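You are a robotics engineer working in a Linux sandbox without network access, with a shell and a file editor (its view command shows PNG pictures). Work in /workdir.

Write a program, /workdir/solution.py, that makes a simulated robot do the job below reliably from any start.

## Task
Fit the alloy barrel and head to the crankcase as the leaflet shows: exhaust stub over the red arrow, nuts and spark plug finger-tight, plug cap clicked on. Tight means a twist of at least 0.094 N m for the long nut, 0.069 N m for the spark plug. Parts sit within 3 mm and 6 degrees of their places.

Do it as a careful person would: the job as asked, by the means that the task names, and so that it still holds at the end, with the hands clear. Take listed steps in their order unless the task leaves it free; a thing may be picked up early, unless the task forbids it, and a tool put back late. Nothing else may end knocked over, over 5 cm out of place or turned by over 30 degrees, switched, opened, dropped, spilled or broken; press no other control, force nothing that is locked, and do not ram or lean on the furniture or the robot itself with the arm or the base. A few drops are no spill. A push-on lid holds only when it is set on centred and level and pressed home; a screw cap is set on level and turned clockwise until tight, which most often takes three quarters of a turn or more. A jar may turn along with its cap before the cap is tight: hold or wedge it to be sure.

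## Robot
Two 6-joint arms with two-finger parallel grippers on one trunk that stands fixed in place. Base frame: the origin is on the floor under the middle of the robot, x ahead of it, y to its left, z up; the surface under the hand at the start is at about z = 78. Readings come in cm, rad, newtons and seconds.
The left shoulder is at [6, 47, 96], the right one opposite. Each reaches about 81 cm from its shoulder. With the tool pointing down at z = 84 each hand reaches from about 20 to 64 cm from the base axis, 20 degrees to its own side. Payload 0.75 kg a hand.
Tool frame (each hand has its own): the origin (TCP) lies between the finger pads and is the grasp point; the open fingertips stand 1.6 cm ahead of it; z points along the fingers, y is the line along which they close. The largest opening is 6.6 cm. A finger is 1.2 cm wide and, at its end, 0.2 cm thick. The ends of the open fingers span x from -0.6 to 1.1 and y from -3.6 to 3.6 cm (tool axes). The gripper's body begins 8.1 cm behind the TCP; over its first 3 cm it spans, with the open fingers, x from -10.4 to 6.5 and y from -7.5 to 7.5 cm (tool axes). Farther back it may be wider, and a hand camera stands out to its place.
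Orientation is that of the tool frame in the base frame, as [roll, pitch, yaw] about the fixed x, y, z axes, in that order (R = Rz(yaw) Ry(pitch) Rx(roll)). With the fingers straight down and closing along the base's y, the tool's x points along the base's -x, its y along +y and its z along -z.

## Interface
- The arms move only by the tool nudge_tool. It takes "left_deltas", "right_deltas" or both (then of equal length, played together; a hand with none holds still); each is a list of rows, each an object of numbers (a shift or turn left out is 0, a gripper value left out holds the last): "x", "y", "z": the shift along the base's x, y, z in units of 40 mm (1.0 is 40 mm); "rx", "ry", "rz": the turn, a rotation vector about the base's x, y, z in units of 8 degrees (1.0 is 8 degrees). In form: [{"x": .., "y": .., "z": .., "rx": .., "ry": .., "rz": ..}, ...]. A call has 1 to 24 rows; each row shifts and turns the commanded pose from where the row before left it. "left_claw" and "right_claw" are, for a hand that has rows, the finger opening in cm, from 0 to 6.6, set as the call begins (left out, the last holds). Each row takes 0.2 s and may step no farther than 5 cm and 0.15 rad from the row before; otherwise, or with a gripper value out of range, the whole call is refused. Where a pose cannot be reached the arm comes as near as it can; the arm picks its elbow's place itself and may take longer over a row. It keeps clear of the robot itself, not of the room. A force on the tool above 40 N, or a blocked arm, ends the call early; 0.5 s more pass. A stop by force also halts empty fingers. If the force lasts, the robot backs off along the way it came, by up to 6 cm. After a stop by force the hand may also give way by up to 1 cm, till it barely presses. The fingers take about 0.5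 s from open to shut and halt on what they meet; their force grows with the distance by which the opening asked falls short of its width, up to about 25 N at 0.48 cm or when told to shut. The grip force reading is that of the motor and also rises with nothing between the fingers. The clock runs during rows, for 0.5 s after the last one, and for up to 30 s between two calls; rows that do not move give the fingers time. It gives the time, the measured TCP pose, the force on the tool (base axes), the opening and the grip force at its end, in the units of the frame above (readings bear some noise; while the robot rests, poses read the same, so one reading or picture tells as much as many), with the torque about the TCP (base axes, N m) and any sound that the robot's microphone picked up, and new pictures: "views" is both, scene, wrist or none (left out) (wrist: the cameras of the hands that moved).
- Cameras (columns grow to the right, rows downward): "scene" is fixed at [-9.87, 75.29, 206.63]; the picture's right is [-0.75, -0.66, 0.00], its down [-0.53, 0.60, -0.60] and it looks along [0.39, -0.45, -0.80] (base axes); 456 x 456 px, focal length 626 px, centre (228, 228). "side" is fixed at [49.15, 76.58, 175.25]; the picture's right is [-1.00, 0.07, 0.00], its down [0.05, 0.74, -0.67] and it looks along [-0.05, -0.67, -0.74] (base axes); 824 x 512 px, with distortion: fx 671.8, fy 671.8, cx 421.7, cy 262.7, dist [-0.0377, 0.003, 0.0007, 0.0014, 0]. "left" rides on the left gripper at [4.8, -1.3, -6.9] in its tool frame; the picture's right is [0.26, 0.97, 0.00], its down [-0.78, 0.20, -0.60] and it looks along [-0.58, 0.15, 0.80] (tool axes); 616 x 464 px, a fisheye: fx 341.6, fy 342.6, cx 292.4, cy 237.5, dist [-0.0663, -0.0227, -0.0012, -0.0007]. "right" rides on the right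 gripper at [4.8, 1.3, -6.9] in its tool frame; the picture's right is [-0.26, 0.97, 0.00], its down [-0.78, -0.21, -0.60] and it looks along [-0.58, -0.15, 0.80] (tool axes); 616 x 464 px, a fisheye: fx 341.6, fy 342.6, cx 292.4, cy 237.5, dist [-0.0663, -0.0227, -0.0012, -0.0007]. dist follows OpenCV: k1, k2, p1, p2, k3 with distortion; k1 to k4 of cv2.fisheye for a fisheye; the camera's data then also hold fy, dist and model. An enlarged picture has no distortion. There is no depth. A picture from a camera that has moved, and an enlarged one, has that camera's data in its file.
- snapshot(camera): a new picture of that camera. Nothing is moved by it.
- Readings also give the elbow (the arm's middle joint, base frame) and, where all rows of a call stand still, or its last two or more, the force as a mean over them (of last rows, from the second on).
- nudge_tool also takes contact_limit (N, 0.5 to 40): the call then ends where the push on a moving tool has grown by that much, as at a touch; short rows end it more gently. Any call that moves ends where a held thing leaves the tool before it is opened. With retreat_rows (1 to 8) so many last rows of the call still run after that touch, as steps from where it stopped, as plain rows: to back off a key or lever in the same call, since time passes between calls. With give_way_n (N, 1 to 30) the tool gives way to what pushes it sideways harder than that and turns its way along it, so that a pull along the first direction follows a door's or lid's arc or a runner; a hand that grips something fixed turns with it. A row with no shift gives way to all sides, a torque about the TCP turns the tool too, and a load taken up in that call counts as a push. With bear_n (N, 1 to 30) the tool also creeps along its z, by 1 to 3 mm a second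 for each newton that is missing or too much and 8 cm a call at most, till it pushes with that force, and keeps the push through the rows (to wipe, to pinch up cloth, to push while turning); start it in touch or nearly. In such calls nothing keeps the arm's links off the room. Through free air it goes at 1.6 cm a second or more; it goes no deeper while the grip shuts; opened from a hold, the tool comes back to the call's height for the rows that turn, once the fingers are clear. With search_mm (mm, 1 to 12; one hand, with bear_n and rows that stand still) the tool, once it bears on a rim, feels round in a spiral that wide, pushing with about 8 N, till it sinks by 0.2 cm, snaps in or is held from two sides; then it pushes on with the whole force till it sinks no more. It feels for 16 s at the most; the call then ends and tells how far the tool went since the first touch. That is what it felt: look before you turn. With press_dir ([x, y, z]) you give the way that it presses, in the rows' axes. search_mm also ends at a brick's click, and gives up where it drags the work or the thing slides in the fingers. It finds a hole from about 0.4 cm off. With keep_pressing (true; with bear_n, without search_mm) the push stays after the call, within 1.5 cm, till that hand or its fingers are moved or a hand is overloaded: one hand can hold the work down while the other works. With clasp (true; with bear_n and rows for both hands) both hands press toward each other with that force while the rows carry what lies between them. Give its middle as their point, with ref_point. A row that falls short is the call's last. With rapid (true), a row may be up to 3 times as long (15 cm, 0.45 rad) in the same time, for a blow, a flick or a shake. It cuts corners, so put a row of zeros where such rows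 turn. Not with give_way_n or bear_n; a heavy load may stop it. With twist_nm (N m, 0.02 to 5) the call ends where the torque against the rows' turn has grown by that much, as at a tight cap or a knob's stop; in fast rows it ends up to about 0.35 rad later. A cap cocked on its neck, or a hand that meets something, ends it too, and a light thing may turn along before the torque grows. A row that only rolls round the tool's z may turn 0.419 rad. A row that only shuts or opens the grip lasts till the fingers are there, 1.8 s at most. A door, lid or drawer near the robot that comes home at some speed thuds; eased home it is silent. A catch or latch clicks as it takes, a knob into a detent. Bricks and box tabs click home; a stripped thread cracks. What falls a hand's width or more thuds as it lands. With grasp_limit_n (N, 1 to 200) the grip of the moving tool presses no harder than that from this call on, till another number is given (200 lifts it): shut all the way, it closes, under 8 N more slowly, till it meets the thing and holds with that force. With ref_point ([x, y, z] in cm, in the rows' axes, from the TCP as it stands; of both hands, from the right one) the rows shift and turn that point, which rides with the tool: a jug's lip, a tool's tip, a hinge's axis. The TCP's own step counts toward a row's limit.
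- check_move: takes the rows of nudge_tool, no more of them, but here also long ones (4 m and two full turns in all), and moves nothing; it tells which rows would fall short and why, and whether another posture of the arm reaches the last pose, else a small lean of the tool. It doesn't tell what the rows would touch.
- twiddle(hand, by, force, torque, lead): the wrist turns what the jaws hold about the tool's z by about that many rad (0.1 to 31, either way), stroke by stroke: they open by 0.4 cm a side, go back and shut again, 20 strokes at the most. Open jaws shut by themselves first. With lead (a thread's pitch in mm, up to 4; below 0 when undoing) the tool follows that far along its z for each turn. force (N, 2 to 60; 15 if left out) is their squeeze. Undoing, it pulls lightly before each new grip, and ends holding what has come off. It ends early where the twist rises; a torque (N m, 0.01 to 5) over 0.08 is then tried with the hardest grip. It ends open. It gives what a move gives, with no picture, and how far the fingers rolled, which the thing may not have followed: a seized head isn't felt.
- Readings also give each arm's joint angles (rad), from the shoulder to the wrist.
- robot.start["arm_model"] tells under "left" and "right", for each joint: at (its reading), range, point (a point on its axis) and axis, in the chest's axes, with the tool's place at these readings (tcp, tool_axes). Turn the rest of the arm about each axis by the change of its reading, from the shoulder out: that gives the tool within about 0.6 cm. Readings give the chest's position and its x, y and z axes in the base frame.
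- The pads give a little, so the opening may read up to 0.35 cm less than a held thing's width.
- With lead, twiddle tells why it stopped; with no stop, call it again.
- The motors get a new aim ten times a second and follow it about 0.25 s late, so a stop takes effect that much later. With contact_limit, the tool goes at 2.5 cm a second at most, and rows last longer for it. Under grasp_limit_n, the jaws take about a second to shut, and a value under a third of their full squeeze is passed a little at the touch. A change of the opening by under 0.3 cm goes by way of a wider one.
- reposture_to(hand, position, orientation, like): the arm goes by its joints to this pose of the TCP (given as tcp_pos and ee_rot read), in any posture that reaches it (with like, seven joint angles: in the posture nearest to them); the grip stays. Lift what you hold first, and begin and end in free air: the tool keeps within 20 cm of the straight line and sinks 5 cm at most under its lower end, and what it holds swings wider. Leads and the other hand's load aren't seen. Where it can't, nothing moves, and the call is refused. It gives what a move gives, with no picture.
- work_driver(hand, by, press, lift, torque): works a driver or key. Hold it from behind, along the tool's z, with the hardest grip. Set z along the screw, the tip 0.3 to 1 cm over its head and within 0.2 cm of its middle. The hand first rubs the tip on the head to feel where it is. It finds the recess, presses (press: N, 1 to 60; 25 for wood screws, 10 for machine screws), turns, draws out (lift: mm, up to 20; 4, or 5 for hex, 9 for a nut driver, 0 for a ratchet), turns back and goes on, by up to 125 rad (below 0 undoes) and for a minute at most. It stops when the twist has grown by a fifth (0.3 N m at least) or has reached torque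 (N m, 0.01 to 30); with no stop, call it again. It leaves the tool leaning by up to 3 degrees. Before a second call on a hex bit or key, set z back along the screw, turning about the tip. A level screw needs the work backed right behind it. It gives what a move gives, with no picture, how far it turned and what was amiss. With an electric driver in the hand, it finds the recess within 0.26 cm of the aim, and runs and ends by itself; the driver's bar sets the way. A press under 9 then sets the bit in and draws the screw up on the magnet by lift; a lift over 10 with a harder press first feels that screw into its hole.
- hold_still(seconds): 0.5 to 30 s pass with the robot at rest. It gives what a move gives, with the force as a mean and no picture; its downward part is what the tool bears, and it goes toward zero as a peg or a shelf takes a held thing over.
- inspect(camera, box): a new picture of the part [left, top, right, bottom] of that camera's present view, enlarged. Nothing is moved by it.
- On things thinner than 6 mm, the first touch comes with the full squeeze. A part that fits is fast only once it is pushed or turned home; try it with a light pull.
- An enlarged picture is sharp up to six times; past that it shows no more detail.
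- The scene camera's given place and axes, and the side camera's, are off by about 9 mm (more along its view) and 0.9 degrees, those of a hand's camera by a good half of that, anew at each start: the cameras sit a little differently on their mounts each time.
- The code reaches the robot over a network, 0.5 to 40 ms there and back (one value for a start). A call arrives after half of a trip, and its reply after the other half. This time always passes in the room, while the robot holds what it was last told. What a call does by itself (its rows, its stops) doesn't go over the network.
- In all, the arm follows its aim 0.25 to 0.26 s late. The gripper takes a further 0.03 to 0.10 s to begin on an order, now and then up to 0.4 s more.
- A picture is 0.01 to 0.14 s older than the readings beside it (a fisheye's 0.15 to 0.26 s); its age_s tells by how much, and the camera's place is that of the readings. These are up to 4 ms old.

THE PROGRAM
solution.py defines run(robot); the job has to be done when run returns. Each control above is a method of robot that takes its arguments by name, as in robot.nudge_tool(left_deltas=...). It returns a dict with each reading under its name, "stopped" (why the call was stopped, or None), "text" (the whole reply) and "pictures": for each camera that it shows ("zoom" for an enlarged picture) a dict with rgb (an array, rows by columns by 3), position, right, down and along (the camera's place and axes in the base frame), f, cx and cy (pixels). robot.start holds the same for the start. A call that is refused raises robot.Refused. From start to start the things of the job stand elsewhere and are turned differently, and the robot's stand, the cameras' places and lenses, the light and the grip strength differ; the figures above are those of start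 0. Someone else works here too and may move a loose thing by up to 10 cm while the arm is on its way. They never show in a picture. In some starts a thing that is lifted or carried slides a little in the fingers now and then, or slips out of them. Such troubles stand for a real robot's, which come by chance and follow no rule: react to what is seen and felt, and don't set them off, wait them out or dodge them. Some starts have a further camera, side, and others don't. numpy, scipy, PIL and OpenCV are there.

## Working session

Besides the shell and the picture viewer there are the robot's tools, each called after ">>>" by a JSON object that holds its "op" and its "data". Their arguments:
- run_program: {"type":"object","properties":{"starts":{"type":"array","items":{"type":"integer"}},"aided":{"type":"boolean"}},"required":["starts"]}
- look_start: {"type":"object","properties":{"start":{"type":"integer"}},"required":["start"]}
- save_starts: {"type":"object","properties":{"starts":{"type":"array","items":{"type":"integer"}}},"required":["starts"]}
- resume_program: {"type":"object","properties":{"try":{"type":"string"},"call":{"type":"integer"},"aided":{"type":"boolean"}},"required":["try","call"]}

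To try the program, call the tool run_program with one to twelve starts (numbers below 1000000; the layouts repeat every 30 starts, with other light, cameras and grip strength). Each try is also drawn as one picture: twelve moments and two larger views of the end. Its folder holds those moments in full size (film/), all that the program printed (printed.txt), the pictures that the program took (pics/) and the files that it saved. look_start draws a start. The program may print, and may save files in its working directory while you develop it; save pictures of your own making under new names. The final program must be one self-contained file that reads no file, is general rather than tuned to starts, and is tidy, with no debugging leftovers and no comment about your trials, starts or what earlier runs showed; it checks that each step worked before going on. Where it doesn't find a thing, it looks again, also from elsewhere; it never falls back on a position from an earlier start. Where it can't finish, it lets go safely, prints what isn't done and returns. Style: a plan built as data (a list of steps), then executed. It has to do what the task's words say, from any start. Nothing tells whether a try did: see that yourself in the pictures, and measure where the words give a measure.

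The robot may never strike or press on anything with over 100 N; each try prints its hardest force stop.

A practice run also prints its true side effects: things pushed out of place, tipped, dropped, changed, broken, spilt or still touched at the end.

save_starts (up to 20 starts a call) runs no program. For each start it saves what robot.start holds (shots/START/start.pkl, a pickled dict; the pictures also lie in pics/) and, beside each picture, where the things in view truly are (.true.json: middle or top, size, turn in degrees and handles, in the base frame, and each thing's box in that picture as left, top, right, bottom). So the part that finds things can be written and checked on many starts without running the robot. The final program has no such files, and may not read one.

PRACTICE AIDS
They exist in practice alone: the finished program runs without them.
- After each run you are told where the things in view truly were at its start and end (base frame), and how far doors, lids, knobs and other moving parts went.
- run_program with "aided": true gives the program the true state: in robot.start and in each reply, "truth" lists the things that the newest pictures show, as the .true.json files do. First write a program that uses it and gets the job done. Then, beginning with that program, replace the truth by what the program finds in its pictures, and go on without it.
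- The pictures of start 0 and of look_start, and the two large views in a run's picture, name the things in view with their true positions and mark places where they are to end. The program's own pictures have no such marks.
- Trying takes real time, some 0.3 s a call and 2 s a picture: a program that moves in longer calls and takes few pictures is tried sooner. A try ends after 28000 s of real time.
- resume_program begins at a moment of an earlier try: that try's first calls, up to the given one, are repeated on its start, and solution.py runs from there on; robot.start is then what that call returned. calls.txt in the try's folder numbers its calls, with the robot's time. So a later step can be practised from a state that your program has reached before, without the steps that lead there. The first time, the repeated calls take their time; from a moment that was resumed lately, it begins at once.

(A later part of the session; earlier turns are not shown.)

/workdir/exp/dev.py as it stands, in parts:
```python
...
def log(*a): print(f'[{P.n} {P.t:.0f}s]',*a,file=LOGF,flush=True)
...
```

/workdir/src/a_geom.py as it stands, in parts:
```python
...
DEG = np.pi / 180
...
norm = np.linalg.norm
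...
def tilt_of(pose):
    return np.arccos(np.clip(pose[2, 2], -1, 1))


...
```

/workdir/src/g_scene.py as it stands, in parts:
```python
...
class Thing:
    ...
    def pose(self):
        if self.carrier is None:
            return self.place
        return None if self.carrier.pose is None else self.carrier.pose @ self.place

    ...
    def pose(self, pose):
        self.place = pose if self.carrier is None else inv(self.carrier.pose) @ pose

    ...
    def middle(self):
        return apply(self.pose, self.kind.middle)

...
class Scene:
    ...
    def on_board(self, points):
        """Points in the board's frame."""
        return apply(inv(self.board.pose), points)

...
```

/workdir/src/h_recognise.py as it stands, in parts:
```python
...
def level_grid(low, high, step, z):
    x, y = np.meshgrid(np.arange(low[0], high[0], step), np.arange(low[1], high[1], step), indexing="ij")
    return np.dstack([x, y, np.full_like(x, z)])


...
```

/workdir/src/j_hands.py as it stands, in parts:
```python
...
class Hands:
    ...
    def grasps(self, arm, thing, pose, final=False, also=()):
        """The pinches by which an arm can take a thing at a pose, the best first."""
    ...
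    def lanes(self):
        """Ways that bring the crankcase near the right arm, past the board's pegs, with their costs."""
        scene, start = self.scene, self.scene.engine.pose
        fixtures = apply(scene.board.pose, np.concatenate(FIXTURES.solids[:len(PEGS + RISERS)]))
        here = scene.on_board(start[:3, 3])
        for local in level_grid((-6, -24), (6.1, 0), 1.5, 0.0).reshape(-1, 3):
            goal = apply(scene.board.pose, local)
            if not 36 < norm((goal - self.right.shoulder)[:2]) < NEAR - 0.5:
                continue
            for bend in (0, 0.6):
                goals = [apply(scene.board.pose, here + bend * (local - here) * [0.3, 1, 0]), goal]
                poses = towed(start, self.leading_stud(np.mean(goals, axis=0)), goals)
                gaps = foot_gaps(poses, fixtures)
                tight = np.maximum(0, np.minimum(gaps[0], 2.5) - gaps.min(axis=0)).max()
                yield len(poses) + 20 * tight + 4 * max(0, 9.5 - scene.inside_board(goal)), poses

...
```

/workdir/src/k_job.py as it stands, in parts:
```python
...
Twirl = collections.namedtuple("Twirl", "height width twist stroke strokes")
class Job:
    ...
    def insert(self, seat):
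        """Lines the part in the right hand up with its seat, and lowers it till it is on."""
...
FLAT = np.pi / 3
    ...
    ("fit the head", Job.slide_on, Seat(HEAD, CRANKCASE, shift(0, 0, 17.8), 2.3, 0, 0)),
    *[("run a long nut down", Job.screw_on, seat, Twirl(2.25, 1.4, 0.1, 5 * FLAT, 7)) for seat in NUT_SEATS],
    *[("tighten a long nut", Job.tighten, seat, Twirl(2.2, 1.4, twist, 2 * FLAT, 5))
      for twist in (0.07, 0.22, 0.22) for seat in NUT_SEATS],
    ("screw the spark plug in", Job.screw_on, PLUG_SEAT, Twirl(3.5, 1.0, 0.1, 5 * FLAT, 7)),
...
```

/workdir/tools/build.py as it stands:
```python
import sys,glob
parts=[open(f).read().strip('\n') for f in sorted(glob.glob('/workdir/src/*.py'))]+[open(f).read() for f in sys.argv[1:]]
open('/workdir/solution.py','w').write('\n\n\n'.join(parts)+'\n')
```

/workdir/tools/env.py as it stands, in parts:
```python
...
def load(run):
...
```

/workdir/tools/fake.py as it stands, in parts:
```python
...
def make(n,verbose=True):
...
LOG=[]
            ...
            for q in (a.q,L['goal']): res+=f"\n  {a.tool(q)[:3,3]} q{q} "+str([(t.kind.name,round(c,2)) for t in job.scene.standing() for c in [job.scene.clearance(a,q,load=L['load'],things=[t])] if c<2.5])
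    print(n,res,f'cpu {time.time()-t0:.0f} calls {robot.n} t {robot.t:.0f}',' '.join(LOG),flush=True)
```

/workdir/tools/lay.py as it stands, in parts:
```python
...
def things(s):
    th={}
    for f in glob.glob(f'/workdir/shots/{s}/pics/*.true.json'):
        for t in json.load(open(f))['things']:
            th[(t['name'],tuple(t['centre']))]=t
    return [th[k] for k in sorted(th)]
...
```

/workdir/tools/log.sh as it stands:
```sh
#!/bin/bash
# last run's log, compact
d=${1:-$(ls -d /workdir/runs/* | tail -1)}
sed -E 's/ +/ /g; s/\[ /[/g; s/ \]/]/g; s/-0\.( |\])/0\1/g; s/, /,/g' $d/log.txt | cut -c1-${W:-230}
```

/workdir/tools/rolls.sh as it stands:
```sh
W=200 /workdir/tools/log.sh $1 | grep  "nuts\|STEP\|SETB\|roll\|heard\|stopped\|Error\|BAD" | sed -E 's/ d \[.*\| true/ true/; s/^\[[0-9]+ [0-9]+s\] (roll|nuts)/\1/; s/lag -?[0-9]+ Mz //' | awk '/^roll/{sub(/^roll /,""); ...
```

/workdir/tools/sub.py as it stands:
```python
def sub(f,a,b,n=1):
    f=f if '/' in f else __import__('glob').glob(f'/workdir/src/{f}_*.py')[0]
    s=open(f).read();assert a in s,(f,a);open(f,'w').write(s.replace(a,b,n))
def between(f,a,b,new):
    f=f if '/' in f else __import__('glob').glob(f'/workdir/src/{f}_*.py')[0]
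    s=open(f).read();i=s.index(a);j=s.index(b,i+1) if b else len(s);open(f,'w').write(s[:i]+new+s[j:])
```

```bash
cd /workdir; tools/rolls.sh
```

```text
-2.61>2.62 -0.01 w 1.24 tip 20.99; -2.61>2.62 0.03 w 1.25 tip 21.26; -2.62>2.61 0.03 w 1.22 tip 20.95; -2.60>2.63 0.01 w 1.2 tip 21.21; -2.62>2.61 0.03 w 1.22 tip 21.21; -2.61>2.62 0.03 w 1.22 tip 21.2; -2.61>2.62 0.04 w 1.21 tip 21.15; [607 789s] STEP 8 run a long nut down
nuts [(104.2,10.0),(99.7,-30.0)] [0]
-2.60>2.62 0.01 w 1.23 tip 21.19; -2.61>2.62 0.04 w 1.23 tip 21.23; -2.61>2.62 0.01 w 1.21 tip 21.19; -2.61>2.62 0.02 w 1.2 tip 21.17; -2.62>2.61 -0.01 w 1.22 tip 21.31; -2.61>2.61 0.0 w 1.24 tip 21.38; -2.61>2.61 0.0 w 1.24 tip 20.96; [674 902s] STEP 9 run a long nut down
nuts [(99.7,82.0),(104.6,-50.0),(99.7,-30.0)] [0]
-2.60>2.62 -0.01 w 1.22 tip 21.23; -2.61>2.61 0.07 w 1.24 tip 21.12; -2.61>2.62 0.04 w 1.26 tip 21.13; -2.62>2.61 0.03 w 1.21 tip 21.18; -2.62>2.61 -0.01 w 1.21 tip 21.1; -2.62>2.61 0.03 w 1.19 tip 21.13; -2.62>2.61 0.01 w 1.21 tip 21.16; [763 1043s] STEP 10 run a long nut down
nuts [(104.3,-20.0),(99.7,82.0),(99.7,24.0),(99.7,-30.0)] [0]
-2.61>2.62 0.02 w 1.22 tip 20.97; -2.62>2.61 0.02 w 1.2 tip 21.37; -2.61>2.62 0.02 w 1.27 tip 21.15; -2.62>2.61 -0.01 w 1.24 tip 21.16; -2.61>2.62 0.05 w 1.23 tip 21.22; -2.61>2.62 0.02 w 1.21 tip 21.19; -2.61>2.62 0.02 w 1.22 tip 21.19; [870 1196s] STEP 11 tighten a long nut
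nuts [(99.7,28.0),(99.7,82.0),(99.7,24.0),(99.7,-30.0)] [0]
-1.05>0.07 STOP -0.1 w 1.41 tip 21.16; 0.07>0.13 STOP -0.09 w 1.41 tip 21.16; [887 1221s] STEP 12 tighten a long nut
nuts [(99.7,28.0),(99.7,82.0),(99.7,24.0),(99.7,-97.0)] [0]
-1.11>-1.05 0.02 w 2.39 tip 21.18; -1.05>0.72 STOP -0.12 w 1.41 tip 21.19; -1.04>-0.82 STOP -0.11 w 1.24 tip 21.1; [908 1248s] STEP 13 tighten a long nut
nuts [(99.7,28.0),(99.7,-21.0),(99.7,24.0),(99.7,-97.0)] [0]
-1.09>-1.05 0.0 w 2.43 tip 21.02; -1.05>0.44 STOP -0.12 w 1.38 tip 21.01; 0.44>0.49 STOP -0.1 w 1.38 tip 21.01; [923 1266s] STEP 14 tighten a long nut
[926 1270s] refit r crankcase m-0.30 n0 BAD true [47.6,-26.8,89.2] y100.0 t0 z[79.2,99.3] 
nuts [(99.7,28.0),(99.7,-21.0),(99.7,-62.0),(99.7,-97.0)] [0]
-1.04>-0.09 STOP -0.11 w 1.39 tip 21.23; -0.09>-0.05 STOP -0.08 w 1.39 tip 21.23; [938 1284s] STEP 15 tighten a long nut
nuts [(99.7,-27.0),(99.7,-21.0),(99.7,-62.0),(99.7,-97.0)] [0]
-1.05>-0.14 STOP -0.15 w 1.22 tip 21.14; -0.14>-0.10 STOP 0.04 w 1.21 tip 21.14; [955 1303s] STEP 16 tighten a long nut
nuts [(99.7,-27.0),(99.7,-21.0),(99.7,-62.0),(99.7,-112.0)] [0]
-1.11>-1.05 0.01 w 2.42 tip 21.04; -1.05>-0.44 STOP -0.11 w 1.22 tip 21.06; -0.44>-0.38 STOP -0.11 w 1.22 tip 21.05; [971 1320s] STEP 17 tighten a long nut
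nuts [(99.7,-27.0),(99.7,-46.0),(99.7,-62.0),(99.7,-112.0)] [0]
-1.09>-1.06 0.0 w 2.4 tip 21.19; -1.06>-0.67 STOP 0.07 w 1.23 tip 21.18; -0.67>-0.65 STOP 0.07 w 1.24 tip 21.17; [988 1338s] STEP 18 tighten a long nut
[991 1340s] refit r crankcase m-0.30 n0 BAD true [47.6,-26.8,89.2] y100.0 t0 z[79.2,99.3] 
nuts [(99.7,-27.0),(99.7,-46.0),(99.7,-85.0),(99.7,-112.0)] [0]
-1.05>-0.26 STOP -0.02 w 1.24 tip 21.29; -0.26>-0.21 STOP -0.08 w 1.24 tip 21.28; [1005 1355s] STEP 19 tighten a long nut
nuts [(99.7,-49.0),(99.7,-46.0),(99.7,-85.0),(99.7,-112.0)] [0]
-1.05>-0.06 STOP 0.05 w 1.23 tip 21.16; -0.06>-0.03 STOP 0.1 w 1.26 tip 21.17; [1019 1372s] STEP 20 tighten a long nut
nuts [(99.7,-49.0),(99.7,-46.0),(99.7,-85.0),(99.7,-114.0)] [0]
-1.11>-1.05 0.01 w 2.37 tip 21.08; -1.05>-0.22 STOP -0.06 w 1.2 tip 21.13; -0.22>-0.18 STOP 0.04 w 1.24 tip 21.11; [1034 1389s] STEP 21 tighten a long nut
nuts [(99.7,-49.0),(99.7,-54.0),(99.7,-85.0),(99.7,-114.0)] [0]
-1.10>-1.05 0.01 w 2.42 tip 21.23; -1.05>-0.66 STOP 0.0 w 1.2 tip 21.23; -0.66>-0.63 STOP 0.02 w 1.2 tip 21.24; [1047 1404s] STEP 22 tighten a long nut
[1050 1406s] refit r crankcase m-0.30 n0 BAD true [47.5,-26.8,89.2] y100.0 t0 z[79.2,99.3] 
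nuts [(99.7,-49.0),(99.7,-54.0),(99.7,-85.0),(99.7,-114.0)] [0]
-1.04>-0.07 STOP 0.01 w 1.23 tip 21.13; -0.07>-0.02 STOP -0.02 w 1.23 tip 21.14; [1062 1420s] STEP 23 screw the spark plug in
nuts [(99.7,-50.0),(99.7,-54.0),(99.7,-85.0),(99.7,-114.0)] [0]
-2.62>2.62 -0.01 w 0.96 tip 21.79; -2.61>2.62 0.02 w 0.95 tip 22.02; -2.61>2.61 0.03 w 0.97 tip 22.0; -2.61>2.61 0.01 w 0.94 tip 22.03; -2.61>1.63 STOP -0.05 w 0.98 tip 21.99; 1.63>1.74 STOP -0.08 w 0.97 tip 22.0; [1166 1557s] STEP 24 tighten the spark plug
nuts [(99.7,-50.0),(99.7,-54.0),(99.7,-85.0),(99.7,-114.0)] [0]
-1.05>-0.75 STOP -0.15 w 1.49 tip 20.44; -0.75>-0.71 STOP -0.13 w 1.52 tip 20.45; [1193 1590s] STEP 25 click the plug cap on
nuts [(99.7,-50.0),(99.7,-54.0),(99.7,-85.0),(99.7,-114.0)] [0]
[1267 1670s] nudge_tool {} heard: snap
```

```bash
cd /workdir
python3 - <<'EOF'
import sys;sys.path.insert(0,'tools')
from sub import *
sub('k',"Twirl(2.25, 1.4","Twirl(2.3, 1.4")
sub('k',"Twirl(2.2, 1.4, twist, 2 * FLAT, 5))\n      for twist in (0.07, 0.22, 0.22)","Twirl(2.3, 1.4, twist, 2 * FLAT, 5))\n      for twist in (0.09, 0.22)")
sub('j',"level_grid((-6, -24), (6.1, 0), 1.5, 0.0)","level_grid((-7.5, -25.5), (6.1, 0), 1.5, 0.0)")
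sub('tools/fake.py',"' '.join(LOG),flush","' '.join(LOG) if res!='ok' or len(sys.argv)<4 else len(LOG),flush")
EOF
cat > tools/fakeall.sh <<'EOF'
cd /workdir; export OMP_NUM_THREADS=1 OPENBLAS_NUM_THREADS=1
(python3 tools/fake.py $(seq 0 2 28) > /tmp/f0.txt 2>&1 & python3 tools/fake.py $(seq 1 2 29) > /tmp/f1.txt 2>&1; wait); cat /tmp/f0.txt /tmp/f1.txt | sort -n | sed -E 's/calls [0-9]+ t [0-9]+ //' | cut -c1-700
EOF
chmod +x tools/fakeall.sh; grep -n "solution\|src" tools/env.py | head -3; python3 tools/build.py; tools/fakeall.sh
```

```text
2:for _f in sorted(glob.glob('/workdir/src/*.py')): exec(compile(open(_f).read(),_f,'exec'))
0 FAIL run a long nut down: neither hand can get at the long nut cpu 78 R:barrel(59,-28)L0>(60,-74) R:head(42,-37)L0>(57,-56) R:crankc(59,-11)L30>(58,-20) R:crankc(57,-19)L30>(55,-28) R:crankc(55,-28)L30>(49,-33) R:gasket(46,6)L20! R:barrel(60,-74)L0! L:gasket(60,6)L30>(51,-6) R:gasket(51,-6)L0! R:head(57,-56)L0! R:nut(38,-14)L0
1 FAIL run a long nut down: the long nut will not sit well in the fingers cpu 11 R:barrel(55,-21)L0>(55,-64) R:head(40,-30)L0>(52,-46) R:nut(40,-20)L0>(43,-36) R:crankc(56,-4)L30>(55,-13) R:crankc(54,-13)L30>(47,-19) R:crankc(48,-19)L30>(45,-21) L:gasket(41,16)L10>(48,-2) R:gasket(48,-2)L0! R:barrel(55,-64)L0! L:gasket(55,16)L10>(47,-2) R:gasket(48,-2)L0! R:head(52,-46)L0! R:nut(43,-36)L15>(43,-37) R:nut(43,-37)L0 R:nut(39,6)L15>(43,-6) R:nut(43,-6)L0 L:nut(34,25)L15>(43,-4)_ R:nut(43,-4)L0>(43,-7)_ R:nut(43,-7)L0>(43,-7)_ R:nut(43,-7)L0>(43,-7)_ R:nut(43,-7)L0>(43,-7)_ R:nut(43,-7)L0>(43,-7)_
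2 ok cpu 15 20
3 ok cpu 19 23
4 ok cpu 20 24
5 ok cpu 17 20
6 FAIL fit the base gasket: neither hand can get at the base gasket cpu 7 R:barrel(58,-26)L0>(54,-60) R:head(38,-17)L0>(51,-42) R:crankc(59,-7)L29>(56,-15) R:crankc(56,-14)L30>(47,-17) R:crankc(48,-18)L30>(43,-19)
7 FAIL run a long nut down: neither hand can get at the long nut cpu 49 R:barrel(60,-30)L10>(50,-69) R:head(37,-21)L0>(47,-51) R:nut(56,-18)L0>(56,-41) R:crankc(49,-6)L30>(50,-15) R:crankc(48,-14)L30>(49,-23) R:crankc(48,-23)L30>(47,-29) R:gasket(36,12)L20! R:barrel(50,-69)L0! L:gasket(50,11)L10>(41,-6) R:gasket(41,-6)L0! R:head(47,-51)L0! R:nut(29,-13)L0 R:nut(28,-7)L0 R:nut(56,-40)L0
8 ok cpu 15 24
9 FAIL fit the barrel: neither hand can get at the alloy barrel cpu 33 R:head(39,-23)L0>(52,-41) R:crankc(52,3)L30>(52,-6) R:crankc(50,-4)L30>(50,-13) R:crankc(48,-13)L30>(43,-19) R:crankc(44,-20)L30>(44,-20) L:gasket(41,22)L0>(46,-1) R:gasket(46,-0)L0!
10 ok cpu 13 20
11 ok cpu 15 19
12 ok cpu 14 19
13 ok cpu 19 23
14 ok cpu 13 21
15 FAIL run a long nut down: neither hand can get at the long nut cpu 11 R:barrel(62,-39)L0>(60,-74) R:head(44,-40)L0>(57,-56) R:nut(61,-22)L15>(51,-45) R:crankc(57,-10)L30>(57,-19) R:crankc(56,-19)L30>(54,-28) R:crankc(54,-28)L30>(49,-31) R:gasket(46,6)L20! R:barrel(60,-74)L0! L:gasket(60,6)L30>(51,-6) R:gasket(51,-6)L0! R:head(57,-56)L0! R:nut(51,-46)L0 R:nut(39,3)L15>(48,-17) R:nut(48,-17)L0 R:nut(46,15)L45>(48,-17) R:nut(48,-17)L0
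16 ok cpu 16 22
17 FAIL run a long nut down: the long nut will not sit well in the fingers cpu 11 R:barrel(53,-25)L0>(50,-69) R:nut(40,-3)L15>(54,-33) R:crankc(49,-6)L30>(49,-15) R:crankc(48,-14)L30>(46,-22) R:gasket(36,12)L20! R:barrel(50,-69)L0! L:gasket(50,11)L0>(42,-3) R:gasket(42,-3)L0! R:head(34,-33)L10! R:nut(28,-20)L0 R:nut(54,-33)L0 L:nut(48,24)L15>(38,-6) R:nut(38,-6)L0 L:nut(44,30)L30>(38,-6)_ R:nut(38,-6)L30>(38,-6)_ R:nut(38,-6)L30>(38,-6)_ R:nut(38,-6)L30>(38,-6)_ R:nut(38,-6)L30>(38,-6)_ R:nut(38,-6)L30>(38,-6)_
18 ok cpu 15 20
19 FAIL run a long nut down: the long nut will not sit well in the fingers cpu 91 R:barrel(58,-30)L0>(55,-64) R:head(38,-22)L0>(52,-46) R:nut(58,-11)L15>(57,-36) R:crankc(54,-1)L30>(54,-10) R:crankc(52,-9)L30>(52,-18) R:crankc(51,-18)L30>(45,-23) L:gasket(41,16)L0>(46,-1) R:gasket(46,-1)L0! R:barrel(55,-64)L0! L:gasket(55,16)L0>(46,-1) R:gasket(46,-1)L0! R:head(52,-46)L0! R:nut(35,-6)L0 R:nut(56,-36)L0 R:nut(34,5)L15>(43,-10)_ R:nut(43,-10)L15>(43,-10)_ R:nut(43,-10)L0>(43,-10)_ R:nut(43,-10)L15>(43,-10)_ R:nut(43,-10)L0>(43,-10)_ R:nut(43,-10)L15>(43,-10)_
20 ok cpu 16 22
21 ok cpu 21 24
22 ok cpu 10 17
23 FAIL run a long nut down: neither hand can get at the long nut cpu 51 R:barrel(60,-24)L0>(55,-59) R:head(42,-16)L0>(52,-41) R:nut(40,-25)L0>(43,-33) L:nut(42,7)L15>(38,-6) R:crankc(54,4)L38>(53,-5) R:nut(38,-6)L0>(55,-30) R:crankc(52,-4)L30>(51,-13) R:crankc(50,-13)L30>(43,-18) R:crankc(45,-19)L30>(43,-20) L:gasket(41,22)L0>(46,-1) R:gasket(46,-0)L0! R:barrel(55,-59)L0! L:gasket(55,21)L0>(46,-0) R:gasket(46,-0)L0! R:head(52,-41)L0! R:nut(43,-34)L0 R:nut(55,-30)L0 L:nut(34,10)L15>(40,-7) R:nut(40,-6)L0
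24 ok cpu 11 18
25 FAIL run a long nut down: neither hand can get at the long nut cpu 9 R:barrel(62,-36)L0>(60,-74) R:head(43,-29)L0>(57,-56) R:nut(56,-21)L15>(51,-45) R:crankc(59,-11)L30>(58,-20) R:crankc(57,-19)L30>(55,-28) R:crankc(55,-28)L30>(49,-33) R:gasket(46,6)L20! R:barrel(60,-74)L0! L:gasket(60,6)L40>(53,-10) R:gasket(52,-10)L0! R:head(57,-56)L0! R:nut(51,-46)L15>(51,-47) R:nut(51,-47)L0 R:nut(42,-4)L0
26 ok cpu 14 21
27 FAIL fit the base gasket: neither hand can get at the base gasket cpu 6 R:barrel(66,-20)L20>(60,-64) R:head(47,-21)L0>(57,-46) R:crankc(59,-1)L38>(58,-10) R:crankc(57,-9)L30>(55,-18) R:crankc(55,-18)L30>(48,-23) R:crankc(49,-24)L30>(46,-25)
28 ok cpu 14 21
29 ok cpu 11 18
```

```bash
cd /workdir && cat > exp/p1.py <<'EOF'
__name__='x';exec(open('/workdir/tools/fake.py').read())
for n in range(30):
    robot,job=make(n);sc=job.scene;H=job.hands;out=[]
    e=sc.engine.pose
    for t in sc.parts:
        c=[len(list(itertools.islice(H.grasps(a,t,t.pose),5))) for a in sc.arms]
        if sum(c)<5 or tilt_of(t.pose)>.05:
            sc.engine.pose=None;c2=[len(list(itertools.islice(H.grasps(a,t,t.pose),5))) for a in sc.arms];sc.engine.pose=e
            out.append(f'{t.kind.name.split()[-1]} b{sc.on_board(t.middle()).round(1)} t{tilt_of(t.pose)/DEG:.0f} d{[round(norm((t.middle()-a.shoulder)[:2])) for a in sc.arms]} {c}{c2}')
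    if out: print(n,sc.board.pose[:2,3].round(0),'E',sc.on_board(e[:3,3])[:2].round(0),' ; '.join(out),flush=True)
EOF
OMP_NUM_THREADS=1 python3 exp/p1.py
```

```text
0 [ 54. -11.] E [5. 0.] nut b[-14.9   7.5  -0.5] t90 d[55, 60] [0, 0][0, 0] ; nut b[14.4 -2.2  0.3] t0 d[71, 87] [0, 0][4, 0]
1 [49. -1.] E [ 7. -3.] nut b[-15.3  25.7  -0.5] t90 d[77, 36] [0, 5][0, 5] ; cap b[-15.1  34.2  -0.2] t90 d[85, 31] [0, 5][0, 5]
5 [ 44. -11.] E [5. 0.] barrel b[ 16.8 -20.2   3.4] t15 d[57, 95] [5, 0][5, 0] ; nut b[-13.3  33.6  -0.5] t90 d[74, 35] [0, 5][0, 5]
7 [44. -6.] E [5. 0.] barrel b[ 16.1 -24.    3.3] t18 d[57, 94] [5, 0][5, 0] ; nut b[15.8 -0.7  0.3] t0 d[67, 76] [0, 0][5, 0]
9 [49.  4.] E [ 3. -1.] barrel b[ 16.2 -22.3   3.5] t17 d[66, 88] [0, 0][0, 0] ; nut b[14.6  1.6  0.3] t0 d[78, 71] [0, 0][0, 0]
10 [ 49. -11.] E [5. 0.] nut b[-10.8  34.3  -0.5] t90 d[77, 40] [0, 5][0, 5] ; nut b[14.5  0.9  0.3] t0 d[68, 81] [0, 0][5, 0]
15 [ 54. -11.] E [3. 1.] cap b[ 9.9 34.6 -0.2] t90 d[91, 62] [0, 4][0, 4]
17 [44. -6.] E [5. 0.] nut b[-0.4 35.5 -0.5] t90 d[85, 41] [0, 5][0, 5]
18 [44. -6.] E [5. 0.] nut b[-14.3  -7.6   0.3] t54 d[41, 65] [5, 5][5, 5] ; nut b[14.9 -6.3  0.3] t0 d[63, 79] [0, 0][5, 0]
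19 [49. -1.] E [5. 0.] nut b[-15.2   5.9  -0.5] t90 d[59, 50] [5, 5][5, 5] ; nut b[15.1  1.6  0.3] t0 d[75, 74] [0, 0][0, 0]
20 [49. -1.] E [5. 0.] nut b[ 15.5 -13.9   0.3] t0 d[67, 85] [2, 0][3, 0]
22 [ 44. -11.] E [ 4. -4.] barrel b[ 15.5 -23.4   3.7] t26 d[55, 97] [5, 0][5, 0] ; nut b[ 15.2 -11.7   0.3] t0 d[58, 88] [0, 0][5, 0]
23 [49.  4.] E [5. 0.] nut b[16.  -9.  -0.5] t90 d[72, 79] [0, 0][0, 0]
27 [54. -1.] E [5. 0.] cap b[-9.5 34.3 -0.2] t90 d[89, 41] [0, 5][0, 5]
28 [ 49. -16.] E [5. 0.] nut b[14.9 -7.2  0.3] t0 d[63, 91] [0, 0][5, 0]
```

```bash
cd /workdir && cat > exp/p2.py <<'EOF'
import json,glob,cv2,numpy as np,sys
sys.path.insert(0,'tools');from lay import things
ims=[]
for n,cond in ((9,lambda c:c[0]>63),(19,lambda c:c[0]>63),(23,lambda c:c[0]>63),(0,lambda c:c[2]<79),(0,lambda c:c[0]>68),(9,None)):
    T=things(n)
    t=next(t for t in T if (t['name']=='long nut' and cond and cond(t['centre'])) or (cond is None and t['name']=='alloy barrel'))
    print(n,{k:t[k] for k in t if k in('centre','yaw','tilt','foot_top_z','size')},[(x['centre'],x['yaw']) for x in T if 'leaflet' in x['name']])
    for cam in ('right','left','side','scene') if cond is None else ('side','scene','right','left'):
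        f=glob.glob(f'shots/{n}/pics/*{cam}.true.json')
        if not f: continue
        J=json.load(open(f[0]));J=J if isinstance(J,list) else next(v for v in J.values() if isinstance(v,list) and v and isinstance(v[0],dict))
        m=[x for x in J if x['name']==t['name'] and x['centre']==t['centre']]
        if m:
            b=next(v for k,v in m[0].items() if 'box' in k);im=cv2.imread(f[0].replace('.true.json','.png'));r=110 if cond is None else 50
            ims.append(cv2.resize(cv2.getRectSubPix(im,(2*r,2*r),((b[0]+b[2])/2,(b[1]+b[3])/2)),(380,380),interpolation=cv2.INTER_CUBIC));cv2.putText(ims[-1],f'{n} {cam}',(5,20),0,.7,(0,255,255),2);break
ims+=[ims[0]*0]*(6-len(ims));cv2.imwrite('pics/m.png',np.vstack([np.hstack(ims[:3]),np.hstack(ims[3:])]))
EOF
python3 exp/p2.py
```

```text
9 {'centre': [63.6, 5.6, 79.5], 'size': [1.3, 1.5, 3.0], 'yaw': -34.0, 'tilt': 0, 'foot_top_z': [78.0, 81.0]} []
19 {'centre': [64.1, 0.6, 79.5], 'size': [1.3, 1.5, 3.0], 'yaw': 125.0, 'tilt': 0, 'foot_top_z': [78.0, 81.0]} []Traceback (most recent call last):
  File "/workdir/exp/p2.py", line 14, in <module>
    b=next(v for k,v in m[0].items() if 'box' in k);im=cv2.imread(f[0].replace('.true.json','.png'));r=110 if cond is None else 50
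StopIteration
```

View /workdir/pics/m.png

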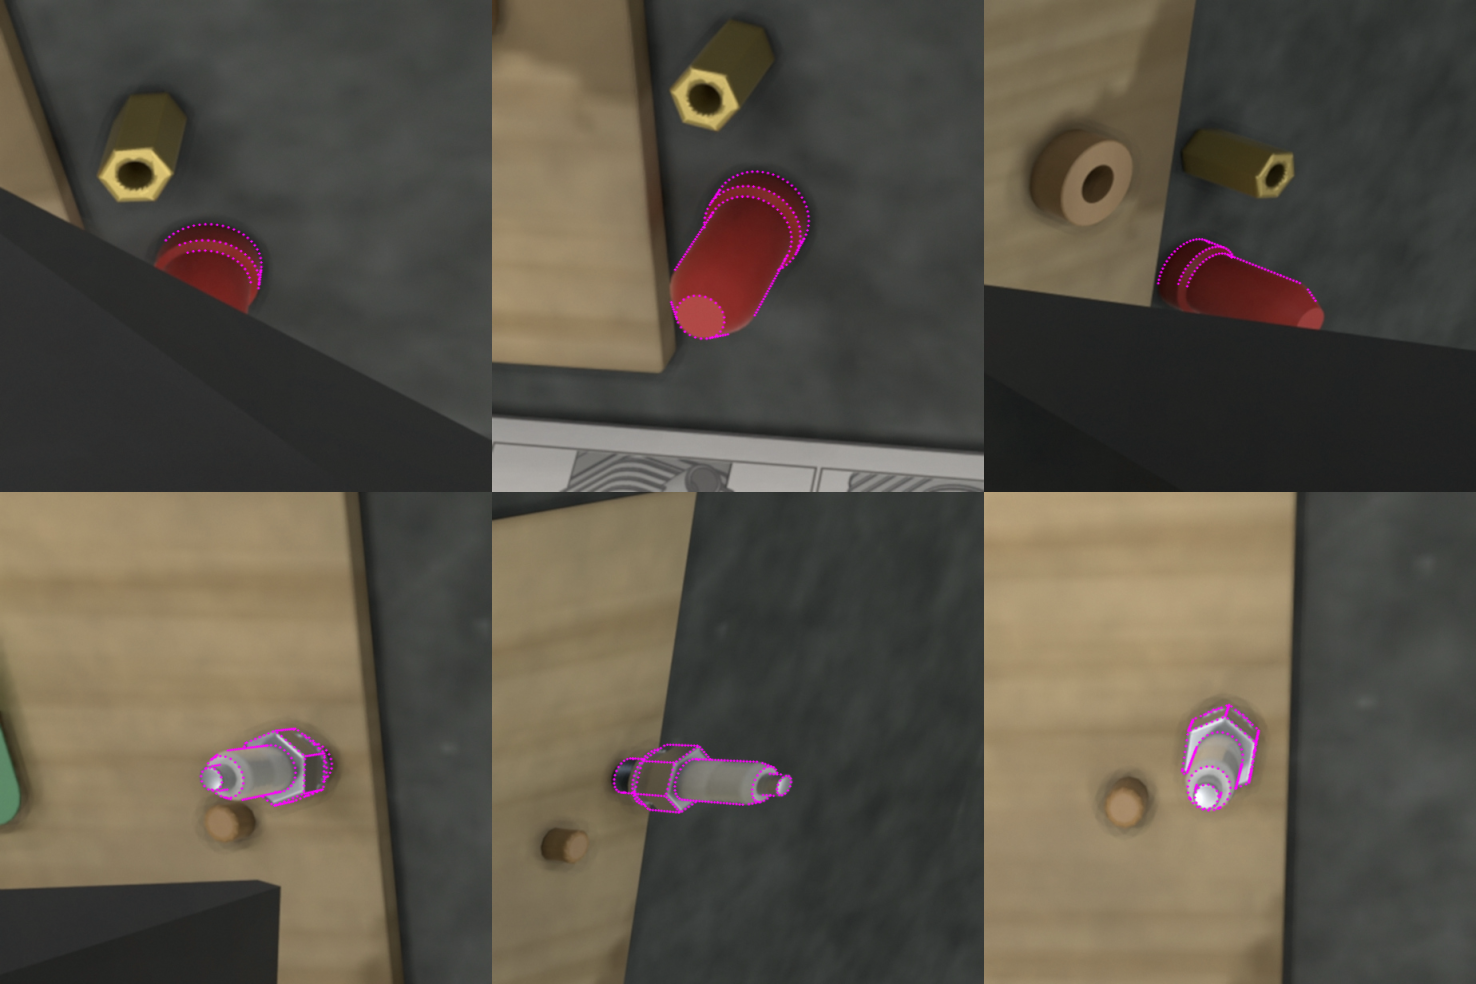

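```bash
cd /workdir && cat > exp/p2.py <<'EOF'
import pickle,cv2,numpy as np,sys
sys.path.insert(0,'tools');from lay import things
ims=[]
for n,cond in ((9,lambda c:c[0]>63),(19,lambda c:c[0]>63),(23,lambda c:c[0]>63),(0,lambda c:c[2]<79),(0,lambda c:c[0]>68),(9,None)):
    T=things(n)
    t=next(t for t in T if (t['name']=='long nut' and cond and cond(t['centre'])) or (cond is None and t['name']=='alloy barrel'))
    print(n,{k:t[k] for k in t if k in('centre','yaw','tilt','foot_top_z')})
    P=pickle.load(open(f'shots/{n}/start.pkl','rb'))['pictures'];cam='side' if 'side' in P else 'scene';p=P[cam]
    d=np.array(t['centre'])-p['position'];u=(d@p['right']/(d@p['along'])*p['f']+p['cx'],d@p['down']/(d@p['along'])*p['f']+p['cy']);r=60
    ims.append(cv2.resize(cv2.getRectSubPix(p['rgb'][...,::-1].copy(),(2*r,2*r),u),(330,330),interpolation=cv2.INTER_CUBIC));cv2.putText(ims[-1],f'{n} {cam}',(5,20),0,.7,(0,255,255),2)
cv2.imwrite('pics/m.png',np.vstack([np.hstack(ims[:3]),np.hstack(ims[3:])]))
EOF
python3 exp/p2.py; grep -h -o "engine leaflet middle[^;]*;\?" runs/*/printed.txt 2>/dev/null | sort | uniq | head
```

```text
9 {'centre': [63.6, 5.6, 79.5], 'yaw': -34.0, 'tilt': 0, 'foot_top_z': [78.0, 81.0]}
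19 {'centre': [64.1, 0.6, 79.5], 'yaw': 125.0, 'tilt': 0, 'foot_top_z': [78.0, 81.0]}
23 {'centre': [65.0, -5.0, 78.6], 'yaw': 159.0, 'tilt': 90, 'foot_top_z': [78.0, 79.3]}
0 {'centre': [39.1, -3.5, 78.7], 'yaw': 32.0, 'tilt': 90, 'foot_top_z': [77.7, 79.6]}
0 {'centre': [68.4, -13.2, 79.5], 'yaw': 88.0, 'tilt': 0, 'foot_top_z': [78.0, 81.0]}
9 {'centre': [64.6, -18.5, 82.7], 'yaw': -69.0, 'tilt': 17, 'foot_top_z': [76.5, 88.9]}
```

View /workdir/pics/m.png

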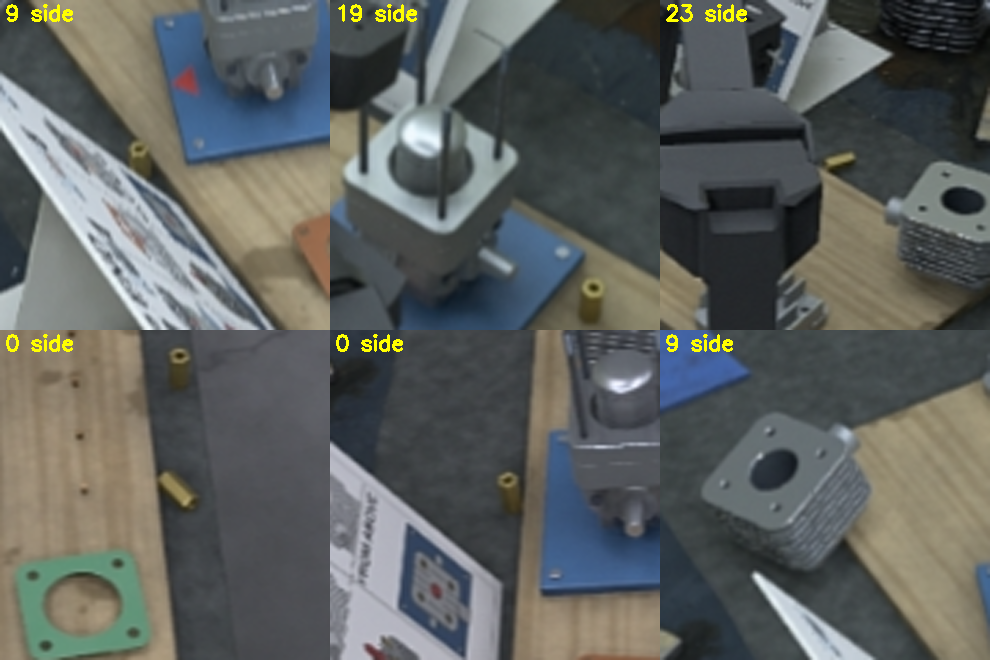

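```bash
cd /workdir && cat > exp/p3.py <<'EOF'
import pickle,glob,json,re,numpy as np,sys
sys.path.insert(0,'tools');from lay import things
seen={}
def walk(o):
    if isinstance(o,dict):
        if 'name' in o and 'centre' in o: yield o
        else:
            for v in o.values(): yield from walk(v)
    elif isinstance(o,list):
        for v in o: yield from walk(v)
for n in range(30):
    T=[t for f in glob.glob(f'shots/{n}/pics/*.true.json') for t in walk(json.load(open(f)))]
    b=next(t for t in things(n) if 'board' in t['name'])
    for t in T:
        d=np.array(t['centre'])-b['centre']
        if t['name'] not in('long nut','spark plug','plug cap','crankcase','alloy barrel','cylinder head','base gasket','copper head gasket'): seen.setdefault(t['name'],{})[n]=np.r_[d[:2],t.get('yaw',0),t.get('size',[0,0,0])]
np.set_printoptions(suppress=True,precision=1,linewidth=200)
for k,v in seen.items():
    a=np.array(list(v.values()))
    if a[:,0].min()-a[0,3:5].max()/2<27 and abs(a[:,1]).min()<80: print(k,len(a),'min',a.min(0)[:3],'max',a.max(0)[:3],'size',a[0,3:])
print({n:v[:3].tolist() for n,v in ((n,v.round(1)) for n,v in seen['engine leaflet'].items()) if n in(0,7,9,10,19,23)})
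EOF
python3 exp/p3.py
```

```text
engine parts board 30 min [  0.   0. -91.] max [  0.   0. -89.] size [63.  27.   2.6]
parts scale tare button 3 min [10.9 70.5  0. ] max [10.9 70.5  0. ] size [0. 0. 0.]
parts scale 3 min [ 19.5  76.  -90. ] max [ 19.5  76.  -90. ] size [17.  22.   1.8]
vice jaw 2 min [-17. -63.   0.] max [-16.7 -60.9   0. ] size [0. 0. 0.]
engine leaflet 4 min [ 24.6  21.  -91. ] max [ 25.   26.3 -88. ] size [42.  19.3 26.5]
{}
```

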